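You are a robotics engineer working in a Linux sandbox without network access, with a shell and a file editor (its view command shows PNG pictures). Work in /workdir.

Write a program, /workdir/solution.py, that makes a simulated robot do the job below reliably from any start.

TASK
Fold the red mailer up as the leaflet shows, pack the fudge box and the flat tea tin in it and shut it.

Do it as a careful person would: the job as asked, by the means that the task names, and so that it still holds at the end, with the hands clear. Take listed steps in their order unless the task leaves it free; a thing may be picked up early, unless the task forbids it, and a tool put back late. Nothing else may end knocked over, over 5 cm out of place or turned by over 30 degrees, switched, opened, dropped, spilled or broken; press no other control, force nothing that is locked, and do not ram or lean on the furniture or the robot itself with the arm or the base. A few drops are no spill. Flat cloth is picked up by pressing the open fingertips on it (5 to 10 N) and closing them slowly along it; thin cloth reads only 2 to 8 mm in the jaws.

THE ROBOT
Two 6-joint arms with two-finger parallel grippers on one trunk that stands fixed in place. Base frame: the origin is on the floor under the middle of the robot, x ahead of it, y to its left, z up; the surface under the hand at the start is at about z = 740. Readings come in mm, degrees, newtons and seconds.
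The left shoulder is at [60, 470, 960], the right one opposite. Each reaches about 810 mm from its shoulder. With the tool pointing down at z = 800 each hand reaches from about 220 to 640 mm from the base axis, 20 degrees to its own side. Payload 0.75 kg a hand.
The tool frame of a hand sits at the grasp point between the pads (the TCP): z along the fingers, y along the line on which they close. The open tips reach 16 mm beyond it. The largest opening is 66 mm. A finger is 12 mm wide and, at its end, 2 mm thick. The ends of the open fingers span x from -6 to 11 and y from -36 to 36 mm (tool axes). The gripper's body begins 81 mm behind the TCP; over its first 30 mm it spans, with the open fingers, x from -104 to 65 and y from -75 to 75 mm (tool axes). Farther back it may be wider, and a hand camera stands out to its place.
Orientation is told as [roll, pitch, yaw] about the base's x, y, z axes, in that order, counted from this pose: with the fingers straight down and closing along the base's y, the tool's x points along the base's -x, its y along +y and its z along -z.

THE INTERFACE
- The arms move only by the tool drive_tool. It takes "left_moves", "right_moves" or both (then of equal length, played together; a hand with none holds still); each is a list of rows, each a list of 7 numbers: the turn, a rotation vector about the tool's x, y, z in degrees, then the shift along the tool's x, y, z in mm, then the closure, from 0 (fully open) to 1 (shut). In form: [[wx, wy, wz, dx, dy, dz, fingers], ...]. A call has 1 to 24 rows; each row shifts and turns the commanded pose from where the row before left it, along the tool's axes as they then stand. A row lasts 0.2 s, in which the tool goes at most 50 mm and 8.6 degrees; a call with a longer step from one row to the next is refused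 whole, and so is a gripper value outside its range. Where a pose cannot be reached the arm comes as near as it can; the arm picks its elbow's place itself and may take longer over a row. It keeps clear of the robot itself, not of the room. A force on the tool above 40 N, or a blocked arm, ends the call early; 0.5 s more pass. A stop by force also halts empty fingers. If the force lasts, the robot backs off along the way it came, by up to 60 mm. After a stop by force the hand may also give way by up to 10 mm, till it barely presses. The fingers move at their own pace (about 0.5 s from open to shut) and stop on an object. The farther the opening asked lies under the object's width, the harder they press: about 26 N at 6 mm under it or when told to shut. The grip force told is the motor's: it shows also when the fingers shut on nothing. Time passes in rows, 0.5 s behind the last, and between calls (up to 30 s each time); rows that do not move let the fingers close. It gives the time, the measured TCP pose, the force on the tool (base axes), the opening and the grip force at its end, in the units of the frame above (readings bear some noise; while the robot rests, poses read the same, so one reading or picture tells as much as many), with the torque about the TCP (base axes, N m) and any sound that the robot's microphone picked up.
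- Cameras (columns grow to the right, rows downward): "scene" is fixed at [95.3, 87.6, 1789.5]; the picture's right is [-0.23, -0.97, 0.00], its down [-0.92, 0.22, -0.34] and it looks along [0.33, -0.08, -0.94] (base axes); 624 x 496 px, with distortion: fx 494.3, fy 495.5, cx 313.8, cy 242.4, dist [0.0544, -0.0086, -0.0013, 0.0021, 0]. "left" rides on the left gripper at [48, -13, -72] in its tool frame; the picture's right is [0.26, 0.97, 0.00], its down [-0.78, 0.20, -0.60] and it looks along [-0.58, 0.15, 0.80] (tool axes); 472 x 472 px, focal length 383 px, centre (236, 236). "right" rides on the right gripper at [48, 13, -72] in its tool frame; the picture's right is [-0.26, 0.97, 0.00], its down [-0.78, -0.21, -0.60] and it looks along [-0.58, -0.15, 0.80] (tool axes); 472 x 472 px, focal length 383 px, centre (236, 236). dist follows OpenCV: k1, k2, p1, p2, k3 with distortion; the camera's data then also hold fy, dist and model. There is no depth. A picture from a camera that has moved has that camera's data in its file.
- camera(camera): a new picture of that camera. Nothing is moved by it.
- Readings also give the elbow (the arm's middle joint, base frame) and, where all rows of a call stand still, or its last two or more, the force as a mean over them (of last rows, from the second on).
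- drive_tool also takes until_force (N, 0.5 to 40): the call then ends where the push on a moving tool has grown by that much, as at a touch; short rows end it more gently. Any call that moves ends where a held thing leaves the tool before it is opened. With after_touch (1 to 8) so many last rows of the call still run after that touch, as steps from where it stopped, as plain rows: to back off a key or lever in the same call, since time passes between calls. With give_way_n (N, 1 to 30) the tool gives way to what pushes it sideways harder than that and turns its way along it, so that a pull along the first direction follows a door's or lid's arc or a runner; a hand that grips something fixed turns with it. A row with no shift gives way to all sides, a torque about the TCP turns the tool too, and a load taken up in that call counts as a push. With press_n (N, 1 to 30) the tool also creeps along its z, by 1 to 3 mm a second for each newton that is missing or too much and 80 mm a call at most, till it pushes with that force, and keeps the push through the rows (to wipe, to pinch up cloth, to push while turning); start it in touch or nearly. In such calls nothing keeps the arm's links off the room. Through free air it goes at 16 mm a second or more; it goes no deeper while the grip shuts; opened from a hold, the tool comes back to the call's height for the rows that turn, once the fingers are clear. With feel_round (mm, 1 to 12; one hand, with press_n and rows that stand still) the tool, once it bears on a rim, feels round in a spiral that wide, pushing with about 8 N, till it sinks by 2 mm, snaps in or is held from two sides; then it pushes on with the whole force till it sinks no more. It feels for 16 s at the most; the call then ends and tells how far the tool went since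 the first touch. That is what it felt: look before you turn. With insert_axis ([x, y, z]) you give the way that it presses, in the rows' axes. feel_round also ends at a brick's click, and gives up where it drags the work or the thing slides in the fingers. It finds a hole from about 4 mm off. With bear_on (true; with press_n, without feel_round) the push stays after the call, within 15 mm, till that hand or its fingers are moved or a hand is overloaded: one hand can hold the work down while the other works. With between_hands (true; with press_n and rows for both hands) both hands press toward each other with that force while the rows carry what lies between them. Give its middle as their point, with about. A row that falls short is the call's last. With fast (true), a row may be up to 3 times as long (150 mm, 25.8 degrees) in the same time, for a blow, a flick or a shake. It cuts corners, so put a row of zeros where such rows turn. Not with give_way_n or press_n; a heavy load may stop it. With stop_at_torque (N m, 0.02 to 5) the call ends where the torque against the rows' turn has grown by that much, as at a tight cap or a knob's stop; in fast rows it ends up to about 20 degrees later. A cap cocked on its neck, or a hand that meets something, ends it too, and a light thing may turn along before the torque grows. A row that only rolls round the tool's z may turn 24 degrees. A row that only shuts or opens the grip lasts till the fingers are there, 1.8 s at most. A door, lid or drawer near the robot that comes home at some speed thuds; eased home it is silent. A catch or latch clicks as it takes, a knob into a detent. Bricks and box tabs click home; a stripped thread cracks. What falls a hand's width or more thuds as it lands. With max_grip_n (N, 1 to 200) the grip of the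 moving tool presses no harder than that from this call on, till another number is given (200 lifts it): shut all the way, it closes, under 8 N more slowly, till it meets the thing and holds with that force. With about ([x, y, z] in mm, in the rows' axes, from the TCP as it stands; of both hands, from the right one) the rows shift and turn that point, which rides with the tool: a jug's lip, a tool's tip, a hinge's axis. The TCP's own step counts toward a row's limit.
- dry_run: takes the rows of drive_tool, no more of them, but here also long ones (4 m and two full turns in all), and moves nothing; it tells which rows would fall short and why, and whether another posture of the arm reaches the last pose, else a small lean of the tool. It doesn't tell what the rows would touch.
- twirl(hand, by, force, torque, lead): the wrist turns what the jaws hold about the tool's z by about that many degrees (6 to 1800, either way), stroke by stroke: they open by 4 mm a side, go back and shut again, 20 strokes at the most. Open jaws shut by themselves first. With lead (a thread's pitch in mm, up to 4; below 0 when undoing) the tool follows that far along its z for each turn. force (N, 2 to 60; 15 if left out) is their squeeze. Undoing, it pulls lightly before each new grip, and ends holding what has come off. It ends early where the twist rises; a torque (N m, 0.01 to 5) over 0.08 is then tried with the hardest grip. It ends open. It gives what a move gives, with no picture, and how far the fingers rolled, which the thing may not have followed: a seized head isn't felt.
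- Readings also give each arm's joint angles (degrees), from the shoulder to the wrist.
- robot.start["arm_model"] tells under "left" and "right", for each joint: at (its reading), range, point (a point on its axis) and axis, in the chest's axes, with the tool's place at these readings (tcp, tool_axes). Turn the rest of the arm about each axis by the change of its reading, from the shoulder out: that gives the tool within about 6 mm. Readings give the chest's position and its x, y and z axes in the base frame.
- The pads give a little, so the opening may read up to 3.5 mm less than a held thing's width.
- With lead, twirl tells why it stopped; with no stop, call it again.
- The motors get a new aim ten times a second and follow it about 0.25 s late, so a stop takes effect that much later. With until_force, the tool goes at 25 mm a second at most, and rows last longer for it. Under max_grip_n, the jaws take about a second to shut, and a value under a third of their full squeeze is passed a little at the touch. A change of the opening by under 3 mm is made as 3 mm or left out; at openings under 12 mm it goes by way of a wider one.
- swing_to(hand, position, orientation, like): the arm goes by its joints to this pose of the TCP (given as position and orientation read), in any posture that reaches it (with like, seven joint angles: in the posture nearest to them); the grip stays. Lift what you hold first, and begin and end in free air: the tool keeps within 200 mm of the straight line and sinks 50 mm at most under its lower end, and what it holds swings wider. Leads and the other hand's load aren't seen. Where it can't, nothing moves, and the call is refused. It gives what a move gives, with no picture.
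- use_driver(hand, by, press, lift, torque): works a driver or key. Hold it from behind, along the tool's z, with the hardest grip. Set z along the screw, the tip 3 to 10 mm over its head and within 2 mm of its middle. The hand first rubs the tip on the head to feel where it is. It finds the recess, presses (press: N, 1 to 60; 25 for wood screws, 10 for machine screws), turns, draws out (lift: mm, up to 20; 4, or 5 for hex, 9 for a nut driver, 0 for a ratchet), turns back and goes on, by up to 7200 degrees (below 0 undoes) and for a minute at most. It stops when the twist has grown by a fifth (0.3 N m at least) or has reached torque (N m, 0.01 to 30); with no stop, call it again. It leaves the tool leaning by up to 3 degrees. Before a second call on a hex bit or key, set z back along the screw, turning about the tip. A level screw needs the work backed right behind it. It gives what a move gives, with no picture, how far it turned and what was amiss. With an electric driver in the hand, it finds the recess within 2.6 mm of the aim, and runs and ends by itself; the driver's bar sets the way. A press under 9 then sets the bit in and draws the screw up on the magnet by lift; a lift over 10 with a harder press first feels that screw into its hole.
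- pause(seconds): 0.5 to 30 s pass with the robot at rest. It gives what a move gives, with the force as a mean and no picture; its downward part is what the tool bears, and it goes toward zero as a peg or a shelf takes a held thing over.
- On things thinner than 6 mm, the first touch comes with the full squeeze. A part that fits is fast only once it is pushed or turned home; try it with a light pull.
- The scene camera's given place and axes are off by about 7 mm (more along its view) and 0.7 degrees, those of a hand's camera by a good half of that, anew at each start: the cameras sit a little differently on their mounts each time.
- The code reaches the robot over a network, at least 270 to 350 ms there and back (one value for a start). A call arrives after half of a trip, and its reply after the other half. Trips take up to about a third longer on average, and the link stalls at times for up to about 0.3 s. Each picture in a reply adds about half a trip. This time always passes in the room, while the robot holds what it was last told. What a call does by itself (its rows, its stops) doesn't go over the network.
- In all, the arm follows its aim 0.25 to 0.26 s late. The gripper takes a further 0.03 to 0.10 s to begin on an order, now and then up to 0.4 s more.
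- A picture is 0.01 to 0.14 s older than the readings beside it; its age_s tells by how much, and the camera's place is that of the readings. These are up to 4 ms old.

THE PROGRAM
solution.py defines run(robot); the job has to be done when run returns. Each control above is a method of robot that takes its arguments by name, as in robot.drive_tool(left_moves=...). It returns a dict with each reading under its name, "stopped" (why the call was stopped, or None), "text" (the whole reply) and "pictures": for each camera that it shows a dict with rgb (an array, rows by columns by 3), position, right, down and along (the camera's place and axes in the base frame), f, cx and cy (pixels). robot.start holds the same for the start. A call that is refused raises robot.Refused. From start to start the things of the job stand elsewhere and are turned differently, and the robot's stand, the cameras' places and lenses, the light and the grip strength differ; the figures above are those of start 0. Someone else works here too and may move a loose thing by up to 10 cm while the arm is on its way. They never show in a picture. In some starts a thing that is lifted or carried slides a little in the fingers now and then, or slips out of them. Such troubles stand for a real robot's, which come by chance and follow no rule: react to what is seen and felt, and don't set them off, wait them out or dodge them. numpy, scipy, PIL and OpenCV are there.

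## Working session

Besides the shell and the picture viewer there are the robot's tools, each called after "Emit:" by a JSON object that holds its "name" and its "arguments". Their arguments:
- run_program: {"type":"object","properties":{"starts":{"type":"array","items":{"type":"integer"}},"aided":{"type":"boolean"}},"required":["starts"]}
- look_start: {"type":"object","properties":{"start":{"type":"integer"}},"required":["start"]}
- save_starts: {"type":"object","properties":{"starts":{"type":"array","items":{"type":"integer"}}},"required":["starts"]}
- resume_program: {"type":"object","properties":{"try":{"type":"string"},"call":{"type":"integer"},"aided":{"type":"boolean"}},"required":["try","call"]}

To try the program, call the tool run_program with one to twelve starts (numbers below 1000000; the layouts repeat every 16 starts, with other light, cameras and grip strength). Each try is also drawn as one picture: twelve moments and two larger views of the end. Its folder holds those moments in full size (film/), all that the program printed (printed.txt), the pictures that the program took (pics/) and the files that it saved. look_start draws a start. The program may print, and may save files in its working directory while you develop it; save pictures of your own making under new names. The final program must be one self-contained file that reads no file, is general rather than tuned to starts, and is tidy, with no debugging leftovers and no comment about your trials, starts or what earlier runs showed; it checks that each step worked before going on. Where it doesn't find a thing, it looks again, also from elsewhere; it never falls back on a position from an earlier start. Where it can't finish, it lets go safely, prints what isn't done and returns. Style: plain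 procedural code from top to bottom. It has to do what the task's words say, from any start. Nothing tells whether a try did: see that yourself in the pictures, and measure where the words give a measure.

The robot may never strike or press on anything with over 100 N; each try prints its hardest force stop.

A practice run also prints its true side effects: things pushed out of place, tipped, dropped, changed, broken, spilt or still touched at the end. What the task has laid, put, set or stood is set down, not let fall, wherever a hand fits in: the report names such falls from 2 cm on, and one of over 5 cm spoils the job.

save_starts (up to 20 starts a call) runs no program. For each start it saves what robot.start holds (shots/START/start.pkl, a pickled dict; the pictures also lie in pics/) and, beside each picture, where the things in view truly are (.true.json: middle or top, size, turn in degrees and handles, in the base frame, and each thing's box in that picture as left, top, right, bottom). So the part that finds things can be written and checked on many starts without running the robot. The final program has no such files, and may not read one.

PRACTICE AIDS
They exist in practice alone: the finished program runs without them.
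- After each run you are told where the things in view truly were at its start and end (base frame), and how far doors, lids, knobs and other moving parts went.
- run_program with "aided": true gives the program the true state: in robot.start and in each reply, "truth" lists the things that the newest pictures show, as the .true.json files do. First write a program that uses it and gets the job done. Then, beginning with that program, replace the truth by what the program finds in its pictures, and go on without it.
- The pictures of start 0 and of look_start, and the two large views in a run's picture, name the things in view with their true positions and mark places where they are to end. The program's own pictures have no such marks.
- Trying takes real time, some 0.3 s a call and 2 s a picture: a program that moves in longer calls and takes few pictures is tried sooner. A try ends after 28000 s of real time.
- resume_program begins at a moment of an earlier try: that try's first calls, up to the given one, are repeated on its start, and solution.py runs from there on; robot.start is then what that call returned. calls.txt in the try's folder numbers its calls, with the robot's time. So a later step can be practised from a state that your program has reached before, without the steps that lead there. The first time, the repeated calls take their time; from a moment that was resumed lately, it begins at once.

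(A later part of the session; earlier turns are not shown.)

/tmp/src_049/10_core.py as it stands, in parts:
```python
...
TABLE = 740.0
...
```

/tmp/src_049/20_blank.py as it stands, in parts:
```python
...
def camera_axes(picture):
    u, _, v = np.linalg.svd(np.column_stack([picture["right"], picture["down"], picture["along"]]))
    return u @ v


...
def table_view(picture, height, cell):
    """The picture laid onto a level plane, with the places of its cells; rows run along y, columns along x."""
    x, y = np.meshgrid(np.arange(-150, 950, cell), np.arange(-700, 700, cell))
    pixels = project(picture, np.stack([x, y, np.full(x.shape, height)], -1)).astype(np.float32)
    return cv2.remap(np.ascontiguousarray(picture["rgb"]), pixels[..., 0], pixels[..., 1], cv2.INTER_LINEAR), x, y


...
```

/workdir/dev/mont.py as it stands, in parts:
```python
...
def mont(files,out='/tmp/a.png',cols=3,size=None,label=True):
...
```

```bash
cd /workdir; cat dev/harness.py dev/dry.py dev/geo.py dev/opt.py dev/mont.py; for e in 14 16 17 22 24 27 28; do echo "--- e$e"; cat dev/e$e.py; done
```

```text
import pickle, os, traceback
np.set_printoptions(linewidth=220, suppress=True, precision=1)
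DEV = dict(n=0, truth=None, log=[], parts={})
SHORT = {'front wall':'F','back wall':'B','lid':'LID','tuck flap':'TUCK'}
for _s in ('left','right'):
    for _a,_b in (('front ear','fe'),('back ear','be'),('outer wall','out'),('wall top','top'),('inner wall','in'),('lid wing','wing')): SHORT[_s+' '+_a]=_s[0].upper()+_b
class Spy:
    def __init__(s, r): s.r=r; s.start=r.start; s.Refused=r.Refused; DEV['truth']=r.start.get('truth')
    def __getattr__(s, name):
        def call(**k):
            r=getattr(s.r,name)(**k); DEV['n']+=1
            if r.get('truth') is not None: DEV['truth']=r['truth']
            if r.get('stopped'): print('   !!',DEV['n'],r['stopped'][:150])
            odd={a:b for a,b in r.items() if not a.startswith(('left','right','chest')) and a not in('stopped','text','clock','truth','pictures','taken')}
            odd.pop('stops so far',0); odd={a:b for a,b in odd.items() if not a.startswith('stopped')}
            if odd: print('   ##',DEV['n'],odd)
            return r
        return call
def angles():
    t=DEV['truth'] or []; o={SHORT[a['name'][11:]]:a['now'] for a in t if 'now' in a}
    for side,S in (('left','L'),('right','R')):
        w=[a for a in t if a['name'][11:]==side+' inner wall']
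        if w and S+'top' not in o and S+'out' in o and w[0].get('handles'):
            w=w[0]; d=np.array(w['handles'][0])-w['pivot']; out=np.cross(UP,w['axis']); tot=np.degrees(np.arctan2(d[2],d@out))%360
            o[S+'top']=wrap(tot-o[S+'out']-o[S+'in'])
    DEV['parts'].update(o)
    m=[(a['centre'],a['yaw'],a['tilt']) for a in t if a['name']=='red mailer']
    return ' '.join(f'{k}={v:.0f}' for k,v in sorted(o.items()) if abs(v)>=2 and not (k[1:] in ('in','out','top','be','fe') and DEV.get('terse') and abs(v-90)<7))+(' box %.0f %.0f %.0f yaw %.0f tilt %.0f'%(*m[0][0],m[0][1],m[0][2]) if m else '')
def say(tag='',hands=(),at=TIP):
    s=''
    for h in ([hands] if isinstance(hands,str) else hands):
        p,ax=wanted_pose(h); s+=f' {h[0]}:{to_box(true_point(h,at))} e{(true_point(h,at)-p-ax@at)@rot_z(STATE["box"][2])} F{np.round(force_on(h)@rot_z(STATE["box"][2]))}'
    print(f'[{DEV["n"]}] {tag}{s} | {angles()}'); pickle.dump((STATE,DEV['n'],DEV['truth'],DEV['parts']),open(f'{DEV["n"]}.ck','wb'))
def snap(robot,cam,name):
    p=look(robot,cam); cv2.imwrite(f'{name}.png',p['rgb'][...,::-1]); pickle.dump((p,DEV['truth'],{k:v for k,v in STATE.items()}),open(name+'.pic','wb')); return p
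def checkpoint(name):
    print('CHECKPOINT',name,'call',DEV['n'],'clock',STATE['reply'].get('clock')); pickle.dump((STATE,DEV['n'],DEV['truth'],DEV['parts']),open(name+'.ck','wb'))
def restore(path):
    s,DEV['n'],DEV['truth'],*p=pickle.load(open('/workdir/runs/'+path+'.ck','rb')); STATE.update(s); DEV['parts'].update(*p)
def run(robot):
    try: main(Spy(robot))
    except Exception: print(traceback.format_exc()[-900:])
def bx(v): return rot_z(STATE['box'][2])@np.array(v,float)
def stn(p,ax,**k):
    if 'push' in k: k['push']=bx(k['push'])
    return station(to_room(p),ax,**k)
def goto(robot,h,p,ax,gap=0.0,at=TIP):
    swing_joints(robot,{h:[inverse(h,to_room(p)-ax@at,ax,STATE[h]['want'])]},gap=gap)
def hyst(robot,h):
    q0=STATE[h]['want'].copy(); out=[]
    for w in [1,.6,.2,-.2,-.5,-.8,-1.1,-1.4,-1.8,-1.2,-.6,0,.5,.8,1.1,1.4,1.8,-1,1,-1]:
        STATE[h]['way']=np.full(6,float(w)); send(robot,{h:[(*aim_for(h),1.0)]*2}); print(w,np.round((true_joints(h)-q0)/FRICTION,1))
    STATE[h]['way']=-np.ones(6)
PIV={'front wall':(0,-51.5),'back wall':(0,51.5),'left outer wall':(-88,0),'right outer wall':(88,0)}
def tbox():
    t=DEV['truth']; m=[a for a in t if a['name']=='red mailer']
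    if not m: return None
    A=[(0,0)];B=[m[0]['centre'][:2]]
    for a in t:
        if a['name'][11:] in PIV: A.append(PIV[a['name'][11:]]); B.append(a['pivot'][:2])
    A=np.array(A,float);B=np.array(B,float)
    return fit(lambda b:(A@rot_z(b[2])[:2,:2].T+b[:2]-B).ravel(),[*m[0]['centre'][:2],m[0]['yaw']],[5,5,.5],[1],3)
def track():
    b=tbox()
    if b is None: return
    if 'gauge' not in STATE: STATE['gauge']=STATE['box']-b
    STATE['box']=b+STATE['gauge']
LONG={'F':'front','B':'back','LID':'lid','TUCK':'tuck'}
for _s in ('left','right'):
    for _a,_b in (('front ear','fe'),('back ear','be'),('outer','out'),('top','top'),('inner','in'),('wing','wing')): LONG[_s[0].upper()+_b]=_s+' '+_a
def seen(robot,**k):
    """truth stands in for vision; k = expected (for dry runs)"""
    angles(); track(); STATE['folds'].update({LONG[a]:b for a,b in DEV['parts'].items()})

def tpos(h,at=TIP):
    b=tbox()
    return to_box(true_point(h,at),b+STATE['gauge']) if b is not None else None
def stepwise(robot,routes,tag='',**k):
    for i in range(max(map(len,routes.values()))):
        move(robot,{h:[r[i]] for h,r in routes.items()},rest=0,**k)
        s=''
        for h in SIDE:
            at=routes[h][i]['at'] if h in routes else TIP; p,ax=wanted_pose(h)
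            s+=f' {h[0]}:{tpos(h,at)} e{(true_point(h,at)-p-ax@at)@rot_z(STATE["box"][2])} F{np.round(force_on(h)@rot_z(STATE["box"][2]))}'
        print(f'{tag}{i}{s} | {angles()}')

def true_item(name):
    t=[a for a in DEV['truth'] if a['name'].startswith(name)]
    if t: DEV['item'+name]=(t[0]['centre'],t[0]['yaw'],t[0]['tilt'])
    c,yaw,tilt=DEV['item'+name]; b=STATE['box']-STATE['gauge']
    return np.r_[to_room(to_box(c,b))[:2],yaw+STATE['gauge'][2]]
def items_said():
    b=STATE['box']-STATE['gauge']
    print('   items',[(a['name'][:5],to_box(a['centre'],b).round(),round(wrap(a['yaw']-b[2],180)),a['tilt']) for a in DEV['truth'] if a['name'][0]=='f'])
"""python3 dev/dry.py exp.py : runs main() against an ideal robot and reports clearances"""
import sys
exec(open('/workdir/dev/geo.py').read()); exec(open('/workdir/dev/harness.py').read())
exec(open(sys.argv[1]).read())
_pc={}
def clouds():
    k=(tuple(sorted(STATE.get('folds',{}).items())),tuple(STATE['box']))
    if k not in _pc: _pc[k]=panel_cloud(STATE.get('folds',{}))
    return _pc[k]
WORST={}
def note(k,d):
    WORST[k]=min(WORST.get(k,1e9),d)
def row_check(qs,moving):
    cl={h:hand_cloud(h,q,g) for h,(q,g) in qs.items()}
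    for h in moving:
        q,gap=qs[h]; p,ax=forward(h,q); A=np.vstack(list(cl[h].values()))
        for k,v in cl[h].items(): note(f'{h[0]}.{k[0] if k[0]=="f" else k}~table',v[:,2].min()-TABLE+(11 if k[0]=='f' else 0))
        note(f'{h[0]}~plat',np.maximum(A[:,0]-PLAT[0],A[:,2]-PLAT[1]).min()); note(f'{h[0]}~leaflet',(600+0.2*(A[:,2]-TABLE)-A[:,0]).min())
        note(f'{h[0]}~lim',min((q-LIMITS[:,0]).min(),(LIMITS[:,1]-q).min())+3); note(f'{h[0]}~sing',abs(q[4])-3); note(f'{h[0]}~reach',q[2]-25)
        for n,C in clouds().items():
            if C[:,2].max()<TABLE+4: continue
            L=(C-p)@ax
            for k,V in hand_parts(h,gap).items():
                E=surf(V)[1]; note(f'{h[0]}.{k[0] if k[0]=="f" else k}~{n}',(L@E[:,:3].T+E[:,3]).max(1).min()-1.5+(10 if k[0]=='f' else 0))
    if np.linalg.norm(forward('left',qs['left'][0])[0]-forward('right',qs['right'][0])[0])<400:
        note('hands',cKDTree(np.vstack(list(cl['left'].values()))).query(np.vstack(list(cl['right'].values())))[0].min()-10)
def sync():
    r=STATE['reply']=dict(STATE['reply'],stopped=None)
    for h in SIDE:
        q=STATE[h]['want']-STATE[h]['offset']; p,ax=forward(h,q)
        r[h+'_position']=p; r[h+'_orientation']=Rotation.from_matrix(ax@TOOL_DOWN).as_euler('xyz',degrees=True); r[h+'_joint angles']=np.insert(q,2,0); r[h+'_grip_width']=max(STATE[h]['gap'],2.)
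def follow(robot,paths,rest=1,*a,**o):
    n=max(len(p) for p in paths.values()); DEV['n']+=n
    for i in range(n):
        for h,p in paths.items(): q,g,f=p[min(i,len(p)-1)]; STATE[h].update(want=q,gap=g,push=f)
        if i%2==0 or i==n-1: row_check({h:(STATE[h]['want'],STATE[h]['gap']) for h in SIDE},paths)
    sync(); return True
def swing_to(robot,hand,q):
    follow(robot,{hand:[(x,STATE[hand]['gap'],np.zeros(3)) for x in joint_line(hand,STATE[hand]['want'],q)]}); WORST.pop(hand[0]+'~sing',0)
def say(tag='',hands=(),at=None):
    print(f'{tag:12s}',' '.join(f'{k}:{d-(10 if ".f~" in k else 0):.0f}' for k,d in WORST.items() if d<8),*[STATE[h]['want'].round() for h in ([hands] if isinstance(hands,str) else hands)] if '-q' in sys.argv else []); WORST.clear()
def nop(*a,**k): return True
track0=track; track=snap=checkpoint=look=settle=limit_grip=nop
def seen(robot,**k):
    if not DEV.get('once'): DEV['once']=1; STATE['folds'].update({LONG[a]:b for a,b in DEV['parts'].items()}); track0()
    STATE['folds'].update({a.replace('_',' '):b for a,b in k.items()})
class Fake:
    def __getattr__(s,n): return lambda **k: STATE['reply']
main(Fake()); say('end')
"""offline geometry checks"""
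import glob
exec(''.join(open(f).read() for f in sorted(glob.glob('/workdir/src/*.py'))))
np.set_printoptions(linewidth=220, suppress=True, precision=1)
from scipy.spatial import ConvexHull, cKDTree
def boxpts(x,y,z): return np.array([[a,b,c] for a in x for b in y for c in z],float)
def hand_parts(hand,gap):
    P={}
    for s in (1,-1):
        g=gap/2
        P['f+' if s>0 else 'f-']=np.array([[x,s*(g+y),z] for x,y,z in [(-2,0,16),(8,0,16),(-2,1.5,16),(8,1.5,16),(-24,4,-50),(30,4,-50),(-24,26,-50),(28,26,-50),(-24,4,-81),(20,4,-81),(-24,28,-81),(20,28,-81)]])
    P['rail']=boxpts((-25,15),(-75,75),(-81,-111)); P['motor']=boxpts((-30,30),(-37,37),(-111,-200))
    P['d405']=boxpts((-104,-65),(-25,25),(-85,-140)); P['mount']=boxpts((-70,-25),(-15,15),(-120,-145))
    c=-13*SIDE[hand]; P['cam']=boxpts((38,65),(c-14,c+14),(-72,-105))
    return P
_cache={}
def surf(V,n=250):
    k=V.round(1).tobytes()
    if k not in _cache:
        H=ConvexHull(V); r=np.random.default_rng(0); T=V[H.simplices]
        a=np.linalg.norm(np.cross(T[:,1]-T[:,0],T[:,2]-T[:,0]),axis=1); i=r.choice(len(T),n,p=a/a.sum()); w=r.dirichlet([.5,.5,.5],n)
        _cache[k]=(np.vstack([V,(T[i]*w[:,:,None]).sum(1)]),H.equations)
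    return _cache[k]
def hand_cloud(hand,q,gap):
    p,ax,pts,_=chain(hand,q); o={k:p+surf(V)[0]@ax.T for k,V in hand_parts(hand,gap).items()}
    t=np.linspace(0,1,12)[:,None]; line=pts[2]*(1-t)+pts[3]*t
    o['arm']=np.vstack([line+d*30 for d in np.vstack([np.eye(3),-np.eye(3)])]); return o
def panel_cloud(folds):
    o={}
    for n,(ax,org) in panel_poses(folds).items():
        V=PANELS[n][3]; lo,hi=V.min(0),V.max(0); g=np.array([[x,y,1.5] for x in np.arange(lo[0],hi[0],4) for y in np.arange(lo[1],hi[1],4)])
        g=g[[cv2.pointPolygonTest(V[:,:2].astype(np.float32),(float(a),float(b)),False)>=0 for a,b,_ in g]]
        e=np.vstack([a+(b-a)*np.linspace(0,1,15)[:,None] for a,b in zip(V,np.roll(V,1,0))])
        o[n]=to_room(np.vstack([g,e])@ax.T+org)
    return o
def check(tag,poses,folds=None,near=3):
    """poses: hand -> (point in box frame, axes (room), at, gap)"""
    out=tag; cl={}
    for h,(pt,ax,at,gap) in poses.items():
        p=to_room(pt)-ax@np.array(at,float); q=inverse(h,p,ax,STATE.get(h,{}).get('want',np.array([40,20,90,0,60,0])))
        if q is None: out+=f' {h} UNREACH'; continue
        STATE.setdefault(h,{})['want']=q; cl[h]=hand_cloud(h,q,gap)
        low=min((v[:,2].min()-TABLE,k) for k,v in cl[h].items() if k[0]!='f')
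        A=np.vstack(list(cl[h].values())); plat=np.maximum(A[:,0]-PLAT[0],A[:,2]-PLAT[1]).min()
        out+=f' | {h[0]} q{q.round(0)}{"" if within_limits(q) else " LIMIT"} low {low[0]:.0f}({low[1]}) plat {plat:.0f} xmax {A[:,0].max():.0f}'
        if folds is not None:
            for n,C in panel_cloud(folds).items():
                L=(C-p)@ax
                for k,V in hand_parts(h,gap).items():
                    E=surf(V)[1]; d=(L@E[:,:3].T+E[:,3]).max(1).min()-1.5
                    if d<(near if k[0]!='f' else -1.5): out+=f' [{k}~{n} {d:.0f}]'
    if len(cl)==2:
        d=min((cKDTree(a).query(b)[0].min(),ka,kb) for ka,a in cl['left'].items() for kb,b in cl['right'].items()); out+=f' || hands {d[0]:.0f} {d[1]}/{d[2]}'
    print(out)
PLAT=(190,833)
def bx(v): return rot_z(STATE['box'][2])@np.array(v,float)
def tilted(tilt,toward,roll):
    """tool whose top leans by tilt toward box heading `toward`; x (small camera side) toward box heading roll"""
    f=-np.array([sin(tilt)*cos(toward),sin(tilt)*sin(toward),cos(tilt)]); k=np.cross([0,0,-1],f)
    R=turn(unit(k)*tilt) if tilt else np.eye(3)
    return f,R@[cos(roll),sin(roll),0]
def margins(hand,q,gap,clouds,tree=None,skip=()):
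    p,ax=forward(hand,q); cl=hand_cloud(hand,q,gap); A=np.vstack(list(cl.values()))
    m={'table':min(v[:,2].min() for k,v in cl.items() if k[0]!='f')-TABLE-3,'plat':np.maximum(A[:,0]-PLAT[0],A[:,2]-PLAT[1]).min(),
       'leaf':(600+0.2*(A[:,2]-TABLE)-A[:,0]).min(),'lim':2*min((q-LIMITS[:,0]).min(),(LIMITS[:,1]-q).min()),'sing':2*(abs(q[4])-8),'reach':1.5*(q[2]-35)}
    if tree is not None: m['hands']=tree.query(A)[0].min()-5
    for n,C in clouds.items():
        L=(C-p)@ax
        for k,V in hand_parts(hand,gap).items():
            if k[0]=='f' and n in skip: continue
            E=surf(V)[1]; d=(L@E[:,:3].T+E[:,3]).max(1).min()-1.5
            m[k+'~'+n]=d*2+8 if k[0]=='f' else d
    return m
def standing(folds_list):
    o={}
    for f in folds_list:
        for n,C in panel_cloud(f).items():
            if C[:,2].max()>TABLE+5: o[n]=np.vstack([o[n],C[::2]]) if n in o else C[::2]
    return o
def qof(hand,pt,ax,at,near=(0,0,0,0,60,0)): return inverse(hand,to_room(pt)-ax@np.array(at,float),ax,near)
def best(hand,pts,others,folds_list,tilts=range(10,51,10),towards=range(0,360,20),rolls=range(0,360,30),gap=0,skip=(),show=4,cap=25):
    tree=cKDTree(np.vstack([v for h,pt,ax,at,g in others for v in hand_cloud(h,qof(h,pt,ax,at),g).values()])) if others else None
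    cl=standing(folds_list); R=[]
    for t in tilts:
        for w in towards:
            for r in rolls:
                f,x=tilted(t,w,r); ax=tool(f,x); worst=(1e9,'')
                for pt in pts:
                    q=qof(hand,pt,ax,TIP)
                    if q is None: worst=(-99,'');break
                    m=margins(hand,q,gap,cl,tree,skip); worst=min(worst,min((v,k) for k,v in m.items()))
                    if worst[0]<-10: break
                if worst[0]>-10: R.append((min(worst[0],cap)-t*0.1,worst,t,w,r,q))
    R.sort(key=lambda a:-a[0])
    for a in R[:show]: print(f'  {a[1][0]:.0f} {a[1][1]} tilt {a[2]} toward {a[3]} roll {a[4]} q{a[5].round()}')
def dp(hand,ways,others,tilts,towards,rolls,cap=20,near=(0,0,0,0,60,0),w=0.03):
    """ways: list of dict(p, folds, skip, ok(f), gap, at)"""
    tree=cKDTree(np.vstack([v for h,pt,ax,at,g in others for v in hand_cloud(h,qof(h,pt,ax,at),g).values()])) if others else None
    L=[]
    for W in ways:
        cl=standing([W['folds']]); C=[]
        for t in tilts:
            for a in towards:
                if 'ok' in W and not W['ok'](np.array([sin(t)*cos(a),sin(t)*sin(a),cos(t)])): continue
                for r in rolls:
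                    q=qof(hand,W['p'],leaning('right',t,a,r),W.get('at',TIP),near)
                    if q is None or not within_limits(q,6) or abs(q[4])<16 or q[4]*near[4]<0: continue
                    v,k=min((v,k) for k,v in margins(hand,q,W.get('gap',0),cl,tree,W.get('skip',())).items())
                    if v>-10: C.append((v,k,t,a,r,q))
        L.append(C)
    pen=lambda C: np.array([max(cap-c[0],0)**2/10 for c in C]); cost=pen(L[0]); back=[]
    for A,B in zip(L,L[1:]):
        qa=np.array([c[5] for c in A]); qb=np.array([c[5] for c in B]); D=cost[:,None]+w*((qa[:,None,3:]-qb[None,:,3:])**2).sum(2)/30
        back.append(D.argmin(0)); cost=D.min(0)+pen(B)
    i=[cost.argmin()]
    for b in back[::-1]: i.append(b[i[-1]])
    for W,C,j in zip(ways,L,i[::-1]): c=C[j]; print(f'  {W.get("tag")}: {c[0]:.0f} {c[1]} lean {c[2:5]} q{c[5].round()}')
exec(open('/workdir/dev/geo.py').read())
from scipy.optimize import minimize
BOXES=[(370,10,-85),(385,-10,-95),(365,0,-95)]
def prep(ways,holder):
    W=[]
    for b in BOXES:
        STATE['box']=np.array(b,float)
        tree=cKDTree(np.vstack([v for h,pt,lean,g in holder for v in hand_cloud(h,qof(h,pt,leaning('right',*lean),TIP),g).values()])) if holder else None
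        W.append((b,tree,[standing([dict(w['folds'],**e) for e in w.get('extra',[{}])]) for w in ways]))
    return W
def ev(hand,w,lean,W,i,near):
    worst=(1e9,''); pen=0; qs=[]
    for b,tree,cl in W:
        STATE['box']=np.array(b,float); ax=leaning('right',*lean); q=qof(hand,w['p'],ax,w['at'](ax) if 'at' in w else TIP,near)
        if q is None: return 1e3,(-99,'reach'),np.array(near,float)
        m=margins(hand,q,w.get('gap',0),cl[i],tree,w.get('skip',())); worst=min(worst,min((v,k) for k,v in m.items())); qs.append(q)
        pen+=sum(max(w.get('cap',20)-v,0)**2/20 for k,v in m.items() if not k.startswith(('f+','f-')))+sum(max(10-v,0)**2/20 for k,v in m.items() if k.startswith(('f+','f-')))
    return pen/len(W)+(w['cost'](leaning('right',*lean)) if 'cost' in w else 0),worst,qs[0]
def vec(l): return np.array([l[0]*cos(l[1]),l[0]*sin(l[1]),l[2]],float)
def unvec(v): return (np.hypot(v[0],v[1]),heading(v),v[2])
def tune(hand,ways,leans,holder,near=(0,0,0,0,60,0),smooth=0.004,rounds=3):
    W=prep(ways,holder); V=[vec(l) for l in leans]; Q=[None]*len(V)
    for i in range(len(V)): Q[i]=ev(hand,ways[i],unvec(V[i]),W,i,Q[i-1] if i else near)[2]
    for r in range(rounds):
        for i in range(len(V)):
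            def f(v):
                c,_,q=ev(hand,ways[i],unvec(v),W,i,Q[i])
                return c+sum(smooth*(((v-V[j])*[1,1,.35])**2).sum()+smooth*.15*((q-Q[j])[3:]**2).sum() for j in (i-1,i+1) if 0<=j<len(V))
            V[i]=minimize(f,V[i],method='Nelder-Mead',options=dict(initial_simplex=V[i]+np.vstack([[0,0,0],np.diag([6,6,18])])/(1+r/2),maxfev=40)).x
            Q[i]=ev(hand,ways[i],unvec(V[i]),W,i,Q[i])[2]
    for i,w in enumerate(ways):
        c,worst,q=ev(hand,w,unvec(V[i]),W,i,Q[i]); print(' ',w['tag'],np.round(unvec(V[i])),f'cost {c:.1f} worst {worst[0]:.0f} {worst[1]}',q.round())
def grid(hand,ways,holder,tilts,towards,rolls,near,smooth=0.004,refine=True):
    W=prep(ways,holder); W1=W[:1]; L=[]
    for i,w in enumerate(ways):
        C=[]
        for t in tilts:
            for a in towards:
                for r in rolls:
                    c,worst,q=ev(hand,w,(t,a,r),W1,i,near)
                    if q[4]*near[4]>0 and c<300: C.append((c,(t,a,r),q))
        L.append(C)
    cost=np.array([c[0] for c in L[0]]); back=[]
    for A,B in zip(L,L[1:]):
        qa=np.array([c[2] for c in A]); qb=np.array([c[2] for c in B]); D=cost[:,None]+smooth*.5*((qa[:,None,3:]-qb[None,:,3:])**2).sum(2)
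        back.append(D.argmin(0)); cost=D.min(0)+np.array([c[0] for c in B])
    i=[cost.argmin()]
    for b in back[::-1]: i.append(b[i[-1]])
    leans=[list(C[j][1]) for C,j in zip(L,i[::-1])]
    for k in range(1,len(leans)): leans[k][2]=leans[k-1][2]+wrap(leans[k][2]-leans[k-1][2])
    tune(hand,ways,leans,holder,L[0][i[-1]][2],smooth,rounds=2)
import sys,cv2,numpy as np,os
def mont(files,out='/tmp/a.png',cols=3,size=None,label=True):
    ims=[]
    for f in files:
        im=cv2.imread(f) if isinstance(f,str) else f.copy()
        if size: im=cv2.resize(im,(size,int(size*im.shape[0]/im.shape[1])),interpolation=cv2.INTER_AREA)
        if label and isinstance(f,str): cv2.putText(im,os.path.basename(f)[:-4],(3,14),0,0.5,(0,255,255),1)
        ims.append(im)
    h=max(i.shape[0] for i in ims); w=max(i.shape[1] for i in ims); rows=-(-len(ims)//cols)
    W=np.zeros((rows*h,cols*w,3),np.uint8)
    for k,i in enumerate(ims): W[k//cols*h:k//cols*h+i.shape[0],k%cols*w:k%cols*w+i.shape[1]]=i
    cv2.imwrite(out,W)
if __name__=='__main__':
    mont(sys.argv[3:],cols=int(sys.argv[1]),size=int(sys.argv[2]) or None)
--- e14
def main(robot):
    restore('009_start13/cal'); STATE['folds']={}; seen(robot)
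    raise_wall(robot,'front'); look(robot,'scene'); seen(robot); say('done front')
    raise_wall(robot,'back'); look(robot,'scene'); seen(robot); say('done back')
--- e16
def main(robot):
    restore('023_start13/102'); seen(robot,front=85,back=85)
    if 'dry' in os.sys.argv[0]: STATE['box']=np.array([378,0,-90.])
    for h in ('right','left'):
        fold_ears(robot,h); look(robot,'scene'); seen(robot); say('ears done')
--- e17
def main(robot):
    restore('024_start13/151'); seen(robot)
    go_aloft(robot,'left')
    lift_side(robot,'right'); look(robot,'scene'); seen(robot); say('done')
    grip_back_ear(robot,'left'); say('ear','left'); let_go(robot,'left'); say('free','left')
    grip_front(robot,'left'); say('front','left')
    roll_in(robot,'right'); look(robot,'scene'); seen(robot); say('done')
--- e22
def main(robot):
    restore('027_start13/184'); seen(robot)
    pinch_side(robot,'right'); press_top(robot,'right'); say('rolled','right')
    lift_off(robot,['right'],30); go_aloft(robot,'right')
    let_go(robot,'left'); go_aloft(robot,'left'); look(robot,'scene'); seen(robot)
    grip_front(robot,'right'); say('front','right')
    lift_side(robot,'left'); seen(robot)
    pinch_side(robot,'left'); press_top(robot,'left'); say('rolled','left')
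    lift_off(robot,['left'],60); go_aloft(robot,'left'); let_go(robot,'right'); go_aloft(robot,'right')
    look(robot,'scene'); seen(robot); say('done')
--- e24
def main(robot):
    restore('040_start13/262'); seen(robot); true_item('fudge'); true_item('flat')
    for hand,name,z in (('left','fudge box',3),('right','flat tea tin',20)):
        pick(robot,hand,true_item(name.split()[0]))
        grip_front(robot,OTHER[hand],x=56); say('held',OTHER[hand]); seen(robot)
        put_in(robot,hand,name,z); go_aloft(robot,hand)
        let_go(robot,OTHER[hand]); go_aloft(robot,OTHER[hand]); look(robot,'scene'); seen(robot); say('packed'); items_said()
--- e27
def main(robot):
    restore('042_start13/308'); seen(robot); DEV['terse']=1
    hold_tray(robot,'left'); say('held','left'); seen(robot)
    crease_tuck(robot,'right'); seen(robot)
    crease_wing(robot,'right'); seen(robot); fold_wing(robot,'right'); go_aloft(robot,'right')
    lift_off(robot,['left']); go_aloft(robot,'left'); look(robot,'scene'); seen(robot); say('one')
    hold_tray(robot,'right'); say('held','right'); seen(robot)
    crease_wing(robot,'left'); seen(robot); fold_wing(robot,'left'); seen(robot); go_aloft(robot,'left'); look(robot,'scene'); say('two')
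    shut_lid(robot,'left')
    go_aloft(robot,'left'); lift_off(robot,['right']); go_aloft(robot,'right'); look(robot,'scene'); say('end')
--- e28
def main(robot):
    restore('048_start13/363'); seen(robot); DEV['terse']=1
    shut_lid(robot,'left')
    go_aloft(robot,'left'); lift_off(robot,['right']); go_aloft(robot,'right'); look(robot,'scene'); say('end')
```

View /workdir/runs/041_start13/tray.png

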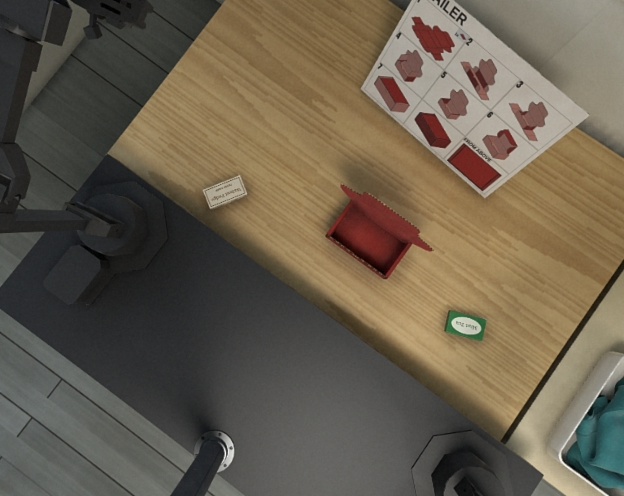

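```bash
cd /workdir; cat > /tmp/tv.py <<'E'
exec(open('/workdir/dev/geo.py').read())
import pickle,json,sys
sys.path.insert(0,'/workdir/dev'); from mont import mont
ims=[]
for s in range(16):
    st=pickle.load(open(f'/workdir/shots/{s}/start.pkl','rb')); p=dict(st['pictures']['scene'],name='scene'); p['place'],p['axes']=p['position'],camera_axes(p)
    v,x,y=table_view(p,TABLE,3.0); v=v.copy()
    for X in (200,600): v[:,int((X+150)/3)]=(0,255,255)
    for Y in (-450,450): v[int((Y+700)/3)]=(0,255,255)
    v=np.ascontiguousarray(v.transpose(1,0,2)[::-1,::-1][40:330,:,::-1]); cv2.putText(v,str(s),(5,20),0,0.7,(0,255,255),2); ims.append(v)
mont(ims,cols=4)
E
python3 /tmp/tv.py; ls shots/0 shots/0/pics; python3 -c "
import json;d=json.load(open('/workdir/shots/6/pics/000_scene.true.json'))
for a in (d if isinstance(d,list) else d.get('things',d)): print(str(a)[:200])" | head -8
```

```text
shots/0:
pics
start.pkl

shots/0/pics:
000_left.json
000_left.png
000_left.true.json
000_right.json
000_right.png
000_right.true.json
000_scene.json
000_scene.png
000_scene.true.json
{'name': 'red mailer', 'centre': [243.0, 26.0, 741.0], 'size': [176.0, 103.0, 3.0], 'yaw': -56.0, 'tilt': 0, 'foot_top_z': [740.0, 743.0], 'box': [266, 200, 331, 242]}
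{'name': 'fudge box', 'centre': [300.0, 352.0, 748.0], 'size': [100.0, 52.0, 17.0], 'yaw': -93.0, 'tilt': 0, 'foot_top_z': [740.0, 757.0], 'box': [184, 156, 222, 185]}
{'name': 'red mailer inside', 'top': [247.0, 28.0, 743.0], 'size': [132.0, 76.0], 'yaw': -56.0}
{'name': 'flat tea tin', 'centre': [224.0, -394.0, 748.0], 'size': [90.0, 54.0, 17.0], 'yaw': 105.0, 'tilt': 0, 'foot_top_z': [740.0, 757.0], 'box': [412, 264, 445, 285]}
{'name': 'red mailer left lid wing', 'centre': [322.0, 196.0, 741.0], 'handles': [[320.0, 218.0, 741.0]], 'moves': 'turns', 'axis': [0.83, 0.55, 0.0], 'pivot': [332.0, 177.0, 741.0], 'now': 0.0, 'shut
{'name': 'red mailer right inner wall', 'centre': [343.0, -125.0, 741.0], 'handles': [[355.0, -143.0, 741.0]], 'moves': 'turns', 'axis': [-0.83, -0.55, 0.0], 'pivot': [328.0, -102.0, 741.0], 'now': -0
{'name': 'red mailer right wall top', 'centre': [326.0, -99.0, 741.0], 'moves': 'turns', 'axis': [-0.83, -0.55, 0.0], 'pivot': [324.0, -96.0, 741.0], 'now': -0.0, 'shut_open': [90.0, 0.0], 'box': [340
{'name': 'red mailer tuck flap', 'centre': [439.0, 155.0, 741.0], 'handles': [[454.0, 165.0, 741.0]], 'moves': 'turns', 'axis': [0.55, -0.83, 0.0], 'pivot': [418.0, 141.0, 741.0], 'now': -0.0, 'shut_o
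```

View /tmp/a.png

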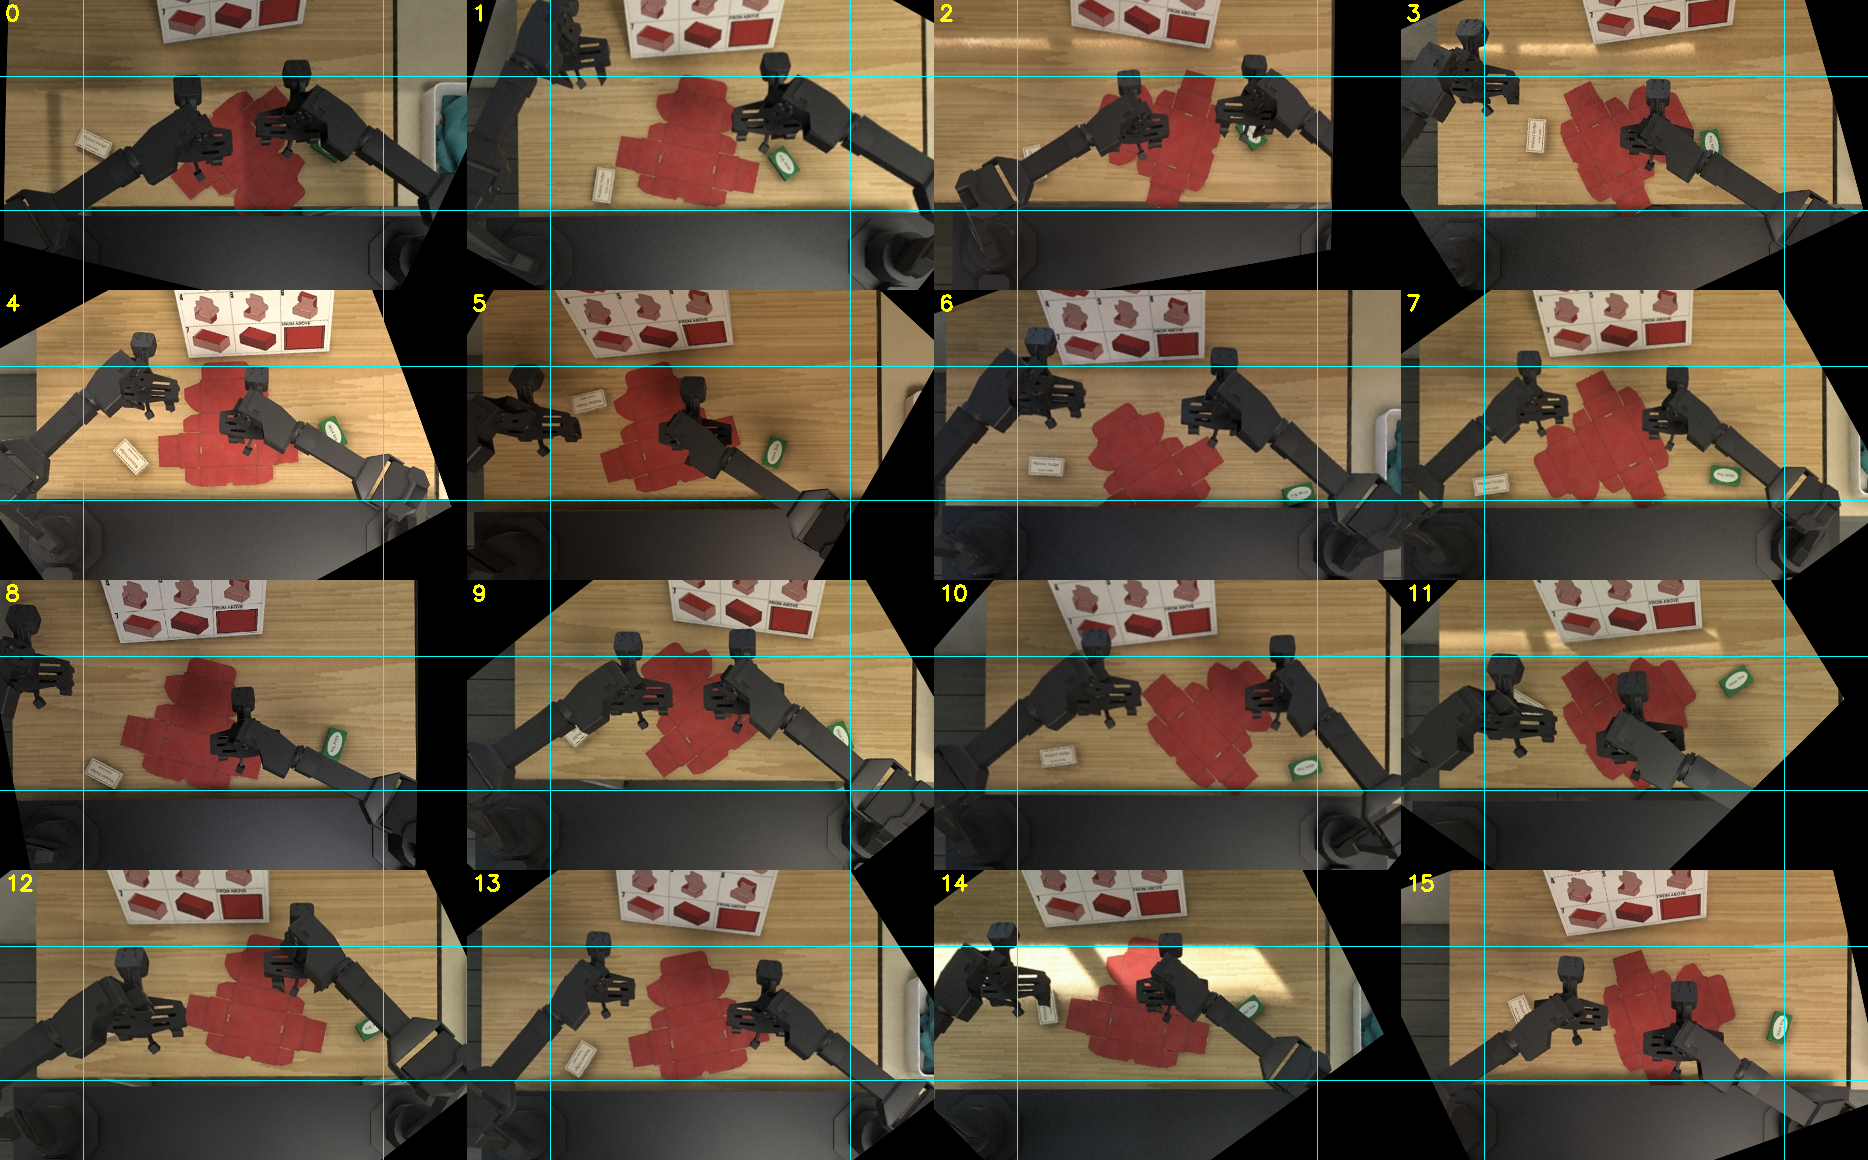

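```bash
cd /workdir; cut -c1-170 runs/021_start13/printed.txt | head -50; echo; cut -c1-200 runs/042_start13/printed.txt | head -30; grep -l shove dev/*.py; cat dev/e12.py | head -40
```

```text
[42] hold l:[-22.3  -7.3   4.5] e[-1.9 -3.7 -0.4] F[-1. -0. 24.] |  box 331 -3 741 yaw -79 tilt 0
[45] edge r:[132.3 -66.4   1.3] e[ 0.5 -1.4  1.3] F[14. -7.  8.] |  box 331 -3 741 yaw -79 tilt 0
[46] top r:[ 85.  -66.2  49.2] e[ 2.6 -1.2  1. ] F[ 2. -5. 13.] | Rfe=93 box 331 -3 741 yaw -79 tilt 0
[47] free r:[ 57.7 -64.6  67.5] e[1.6 1.4 0.4] F[-1.  0. -3.] | Rfe=47 box 331 -3 741 yaw -79 tilt 0
[51] around r:[ 95.9 -94.1  10.6] e[ 4.7 -0.6  2.5] F[ 18. -11.  22.] | Rfe=47 box 332 -3 741 yaw -79 tilt 0
[52] grip r:[ 90.1 -93.8   9. ] e[-1.1 -0.3  0.9] F[ 5. -5. 10.] | Rfe=46 box 332 -3 741 yaw -79 tilt 0
[53] 60 r:[ 94.2 -76.6  35.6] e[ 1.1 -7.4 -4.2] F[ 1. -3. -1.] | F=47 Rfe=31 box 331 -4 741 yaw -79 tilt 0
[55] 90 r:[ 96.7 -53.1  41.8] e[ 2.7 -1.6 -1.7] F[ 0. -1. -0.] | F=86 Rfe=15 box 355 -15 742 yaw -93 tilt 0
[56] 125 r:[ 96.9 -30.2  34.7] e[ 3.2 -0.9 -2.5] F[ 3. -4.  7.] | F=124 box 358 -9 741 yaw -93 tilt 0
[57] 157.0 r:[ 92.1 -17.1  29.7] e[-0.5 -2.4  7.3] F[ 4. -7. 16.] | F=140 Lfe=-7 Rfe=-16 box 365 -2 741 yaw -94 tilt 0
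[58] press r:[ 92.1 -16.1  28.9] e[-0.5 -1.4  6.6] F[ 4. -7. 20.] | F=141 Lfe=-11 Rfe=-15 box 365 -2 741 yaw -95 tilt 0
[59] press r:[ 92.1 -15.9  28.8] e[-0.5 -1.2  6.4] F[ 3. -5. 22.] | F=142 Lfe=-13 Rfe=-15 box 365 -2 742 yaw -95 tilt 0
[60] press r:[ 92.4 -15.6  28.2] e[-0.2 -0.8  5.9] F[ 3. -4. 26.] | F=143 Lfe=-16 Rfe=-17 box 365 -2 742 yaw -95 tilt 0
[61] press r:[ 92.4 -15.3  28.1] e[-0.2 -0.6  5.8] F[ 3. -3. 28.] | F=144 Lfe=-18 Rfe=-18 box 365 -2 743 yaw -95 tilt 1
[62] press r:[ 92.5 -15.2  28. ] e[-0.1 -0.5  5.7] F[ 4. -4. 31.] | F=144 Lfe=-19 Rfe=-19 box 366 -2 743 yaw -95 tilt 1
[63] back r:[ 94.1 -53.7  46.4] e[ 0.1 -1.   2.9] F[-1.  1.  0.] | F=89 Lfe=-7 Rfe=5 Rout=3 Rtop=6 box 333 2 766 yaw -82 tilt 11
[64] free r:[146.  -53.2  93.3] e[ 1.8 -0.2  1.1] F[-1.  2. -0.] | F=85 Lfe=-7 Rfe=5 box 333 4 742 yaw -82 tilt 0
[66] done front | F=85 Lfe=-7 Rfe=5 box 333 4 742 yaw -82 tilt 0
[69] hold l:[-20.7  -4.6   4.6] e[-0.3 -1.  -0.3] F[ 0.  1. 21.] | F=85 Lfe=-7 Rfe=5 box 334 3 741 yaw -82 tilt 0
[72] edge r:[131.5  64.3   1.7] e[-0.3 -0.7  1.7] F[10. -5.  8.] | F=85 Lfe=-7 Rfe=5 box 334 3 741 yaw -82 tilt 0
[73] top r:[90.4 64.2 40. ] e[ 8.7 -1.1 -8.5] F[ 5. -4.  2.] | F=85 Lfe=-7 Rbe=84 Rfe=5 box 334 3 741 yaw -81 tilt 0
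[74] free r:[59.4 62.8 66.9] e[ 1.8 -0.5 -0.6] F[-1. -0. -2.] | F=85 Lfe=-7 Rbe=42 Rfe=5 box 334 3 741 yaw -81 tilt 0
[79] around r:[95.1 95.8 11.3] e[3.5 2.3 3.8] F[ 3. -3.  3.] | F=85 Lfe=-7 Rbe=42 box 334 3 741 yaw -81 tilt 0
[80] grip r:[90.7 94.2  7.6] e[-1.   0.7  0. ] F[ 3. -2.  3.] | F=85 Lfe=-7 Rbe=43 box 335 3 741 yaw -81 tilt 0
[81] 60 r:[97.5 68.3 33.8] e[ 4.3 -0.9 -6. ] F[ 1.  4. -1.] | B=48 F=85 Lfe=-7 Rbe=27 box 331 1 741 yaw -83 tilt 0
[83] 90 r:[95.3 48.4 40. ] e[ 1.3 -3.1 -3.5] F[ 2. -4.  8.] | B=85 F=84 Rfe=5 box 327 1 741 yaw -81 tilt 0
[84] 125 r:[94.2 27.4 35.9] e[ 0.9 -2.8 -2. ] F[-1.  2.  3.] | B=123 F=84 Rbe=-23 Rfe=5 box 327 1 742 yaw -81 tilt 0
[85] 157.0 r:[94.3 17.5 28.5] e[1.8 2.7 6. ] F[-1.  3.  5.] | B=143 F=84 Rbe=-28 Rfe=5 box 324 -1 742 yaw -78 tilt 0
[86] press r:[93.4 16.1 27.9] e[1.  1.3 5.3] F[-3.  4.  8.] | B=143 F=84 Rbe=-26 Rfe=5 box 319 -1 741 yaw -76 tilt 0
[87] press r:[93.7 15.5 27.5] e[1.3 0.7 5. ] F[-3.  5.  9.] | B=143 F=84 Rbe=-25 Rfe=5 box 318 -2 742 yaw -76 tilt 0
[88] press r:[93.8 15.  27.4] e[1.4 0.2 4.9] F[-3.  5. 12.] | B=144 F=84 Rbe=-26 Rfe=5 box 318 -2 742 yaw -76 tilt 0
[89] press r:[94.1 14.8 27.2] e[ 1.7 -0.   4.7] F[-4.  6. 12.] | B=144 F=84 Rbe=-26 Rfe=5 box 318 -2 742 yaw -76 tilt 1
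[90] press r:[94.2 14.7 26.5] e[ 1.7 -0.1  3.9] F[-5.  7. 16.] | B=145 F=84 Rbe=-26 Rfe=5 box 318 -2 743 yaw -76 tilt 1
[91] back r:[95.4 52.2 41.4] e[ 1.4 -0.5 -2.1] F[ 1. -2.  3.] | B=88 Lfe=-7 Rfe=5 Rout=3 box 331 4 752 yaw -80 tilt 5
[92] free r:[156.   51.7  78.3] e[ 1.3 -0.5 -0.1] F[-0.  3. -2.] | Lbe=-9 Lfe=-7 Rfe=5 box 332 4 741 yaw -80 tilt 0
[94] done back | Lbe=-9 Lfe=-7 Rfe=5 box 332 4 741 yaw -80 tilt 0

[268] around l:[-358.2 -111.5    5.7] e[-1.5 -3.9 -0.3] F[0. 1. 2.] | B=89 F=90 Lin=84 Lout=90 Ltop=95 Rin=85 Rout=90 Rtop=94 box 380 -7 742 yaw -90 tilt 0
[269] grip 51.2 l:[-358.4 -111.9    5.3] e[-1.7 -4.3 -0.7] F[1. 1. 5.] | B=89 F=90 Lin=84 Lout=90 Ltop=95 Rin=85 Rout=90 Rtop=94 box 380 -7 742 yaw -90 tilt 0
[270] lifted 51.2 l:[-356.7 -109.9  125.3] e[ 0.1 -2.2 -0.7] F[ 0.  0. -4.] | B=89 F=90 Lin=84 Lout=90 Ltop=95 Rin=85 Rout=90 Rtop=94 box 380 -7 742 yaw -90 tilt 0
[273] held r:[ 56.4 -51.4  41.1] e[ 0.4  0.1 -0.4] F[ 1.  1. 22.] | B=90 F=90 Lin=84 Lout=90 Ltop=95 Rin=84 Rout=90 Rtop=95 box 381 -8 741 yaw -90 tilt 0
[275] front l:[ -5.3 -47.   87.9] e[-1.3 -2.  -0.1] F[-3. -2. -0.] | B=90 F=91 Lin=85 Lout=90 Ltop=95 Rin=84 Rout=90 Rtop=95 box 389 -15 742 yaw -96 tilt 1
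[276] over l:[-3.6 -3.6 73.5] e[ 0.4 -3.6  1.5] F[-3. -4. -1.] | B=90 F=91 LID=-8 Lin=85 Lout=90 Ltop=95 Rin=84 Rout=89 Rtop=95 box 389 -15 742 yaw -95 tilt 1
[277] low l:[-3.7  2.6 31.3] e[ 0.3  2.6 10.3] F[-1.  1.  9.] | B=88 F=90 LID=-11 Lin=85 Lout=90 Ltop=95 Rin=84 Rout=89 Rtop=95 box 388 -15 742 yaw -95 tilt 0
[278] down l:[-2.4  7.3 23.1] e[ 1.6  7.3 14.1] F[-3.  2. 16.] | B=86 F=90 LID=-14 Lin=85 Lout=90 Ltop=95 Rin=84 Rout=89 Rtop=95 box 388 -15 741 yaw -95 tilt 0
[279] open l:[-2.9  8.1 21.5] e[ 1.1  8.1 12.5] F[-1.  3. 15.] | B=86 F=89 LID=-16 Lin=85 Lout=90 Ltop=95 Rin=84 Rout=89 Rtop=95 box 387 -14 741 yaw -94 tilt 0
[280] out l:[ -5.5 -45.9  85.8] e[-1.5 -0.9 -2.2] F[4. 2. 0.] | B=88 F=89 LID=-4 Lin=85 Lout=90 Ltop=95 Rin=84 Rout=89 Rtop=95 box 385 -13 742 yaw -94 tilt 0
[285] packed | B=89 F=89 LID=-4 Lin=85 Lout=90 Ltop=95 Rin=84 Rout=90 Rtop=95 box 385 -15 741 yaw -93 tilt 0
   items [('fudge', array([-9.,  2., 11.]), 6, 0), ('flat ', array([308., -18.,   8.]), 25, 0)]
[291] around r:[313.2 -18.7   5.2] e[ 1.9 -2.7 -0.8] F[ 1. -1. -0.] | B=89 F=89 LID=-4 Lin=85 Lout=90 Ltop=95 Rin=84 Rout=90 Rtop=95 box 385 -15 741 yaw -93 tilt 0
[292] grip 53.0 r:[312.7 -18.3   4.9] e[ 1.4 -2.2 -1.1] F[ 1. -0.  7.] | B=89 F=89 LID=-4 Lin=85 Lout=90 Ltop=95 Rin=84 Rout=90 Rtop=95 box 385 -15 741 yaw -93 tilt 0
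[293] lifted 53.0 r:[312.5 -16.7 128.8] e[ 1.2 -0.7  2.8] F[-0.  0. -2.] | B=89 F=89 LID=-4 Lin=85 Lout=90 Ltop=95 Rin=84 Rout=90 Rtop=95 box 385 -15 741 yaw -93 tilt 0
[296] held l:[-54.7 -54.4  42.3] e[ 1.3 -2.9  0.8] F[-2. -2. 17.] | B=89 F=90 LID=-4 Lin=85 Lout=90 Ltop=95 Rin=84 Rout=90 Rtop=95 box 382 -15 742 yaw -93 tilt 0
[298] front r:[  6.  -45.1  87.9] e[ 2.  -0.1 -0.1] F[ 3. -2. -0.] | B=89 F=90 LID=-4 Lin=85 Lout=90 Ltop=95 Rin=84 Rout=90 Rtop=95 box 389 -10 742 yaw -89 tilt 0
[299] over r:[ 4.8 -2.5 71.5] e[ 0.8 -2.5 -0.5] F[ 4. -4.  0.] | B=89 F=90 LID=-7 Lin=85 Lout=90 Ltop=95 Rin=84 Rout=90 Rtop=95 box 389 -10 741 yaw -89 tilt 0
[300] low r:[ 5.7 -0.5 39.6] e[ 1.7 -0.5  1.6] F[-1. -1.  2.] | B=88 F=90 LID=-10 Lin=85 Lout=90 Ltop=94 Rin=84 Rout=90 Rtop=95 box 389 -10 741 yaw -89 tilt 0
[301] down r:[ 5.2  0.7 31.3] e[1.2 0.7 5.3] F[-0.  0. 10.] | B=87 F=90 LID=-11 Lin=85 Lout=90 Ltop=94 Rin=84 Rout=90 Rtop=95 box 389 -10 741 yaw -89 tilt 0
[302] open r:[ 6.6  1.5 29.5] e[2.6 1.5 3.5] F[0. 1. 9.] | B=86 F=89 LID=-13 Lin=85 Lout=90 Ltop=94 Rin=85 Rout=90 Rtop=95 box 387 -12 741 yaw -90 tilt 0
[303] out r:[  6.3 -45.7  88.4] e[ 2.3 -0.7  0.4] F[-3.  2. -1.] | B=89 F=89 LID=-4 Lin=85 Lout=90 Ltop=94 Rin=85 Rout=90 Rtop=95 box 387 -12 742 yaw -90 tilt 0
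[308] packed | B=89 F=90 LID=-4 Lin=85 Lout=90 Ltop=94 Rin=85 Rout=90 Rtop=95 box 387 -12 741 yaw -90 tilt 0
   items [('fudge', array([-10.,   4.,  11.]), 6, 0), ('flat ', array([ 4., -4., 28.]), -3, 0)]
dev/e12.py
def ear_grip(B,E,gap=None,force=0.0):
    phi=np.interp(B,[0,60,120,157],[0,28,28,12])
    folds={'back':B,'right back ear':E}
    _,out,_=crease('right back ear',folds); hp,up,face=crease('back',folds)
    return spot(hp+[85,0,0]+up*35+out*10,tool(-out*cos(phi)-up*sin(phi),out*sin(phi)-up*cos(phi)),gap=gap,push=face*force)
def main(robot):
    restore('009_start13/cal'); STATE['folds']={}; seen(robot)
    c=np.array([0,35]); goal=np.array([350,0,-128.]); ch=wrap(goal[2]-STATE['box'][2])
    d=(rot_z(-STATE['box'][2]-ch/2)@[0,95,0])[:2]
    shove(robot,{'left':c+d,'right':c-d},goal); seen(robot); say('slid'); print(STATE['box'])
    hold_down(robot,'right',[-40,100],tool([-.5,-.45,-1],[0,-1,0]),9); say('hold','right')
    prise_up(robot,'left','front',58.3,[-40,0,0],[1,0,0]); say('free','left')
    route=fold_over(robot,'left','front',58.3,[-40,0,0],[1,0,0],157,3)
    move(robot,{'left':[shifted(r) for r in route[:-8:-2]]+[shifted(route[-8],[0,-10,30])]},step=10); say('rest','left')
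    seen(robot,front=87); lift_off(robot,SIDE,80); say('up')
    shove(robot,{'left':[-70,35],'right':[70,35]},[330,10,-92]); seen(robot); say('slid'); print(STATE['box'])
    checkpoint('front')
    hold_down(robot,'left',[-50,76],tool([.45,.2,-1],[0,-1,0]),9); say('hold','left')
    prise_up(robot,'right','right back ear',46.8,[0,76,0],[0,-1,0],92); say('free','right'); seen(robot,right_back_ear=46)
    lift_off(robot,SIDE,80); checkpoint('ear')
    hold_down(robot,'left',[-185,20],tool([.45,0,-1],[0,-1,0]),8); say('hold','left'); seen(robot)
    E=STATE['folds']['right back ear']; g=ear_grip(0,E,24.)
    travel(robot,'right',shifted(g,[0,0,60],55),[30,50,85,-100,-40,141])
    move(robot,{'right':[shifted(g,back=55)]},step=12); move(robot,{'right':[g]},step=6); say('around','right')
    move(robot,{'right':[dict(g,gap=0.)]},step=2,rest=3); say('grip','right'); print(opening('right'))
    Es=lambda B: np.degrees(np.arctan(np.tan(np.radians(np.interp(B,[0,90],[E,45])))*cos(B)))
    b0=0
    for B in (45,90,125,157):
        move(robot,{'right':[ear_grip(b,Es(b),force=4*b/157) for b in np.linspace(b0,B,7)[1:]]},step=4); b0=B
        seen(robot,back=B,right_back_ear=Es(B)); say(f'wall {B} {Es(B):.0f}','right')
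    snap(robot,'scene','s1')
    move(robot,{'right':[ear_grip(b,Es(b)) for b in np.linspace(157,88,9)[1:]]},step=5); seen(robot,back=88,right_back_ear=0); say('back','right')
    g=ear_grip(88,0,gap=24.)
    move(robot,{'right':[g,shifted(g,back=70)]},step=6); say('free','right')
    snap(robot,'scene','s2'); checkpoint('end')
```

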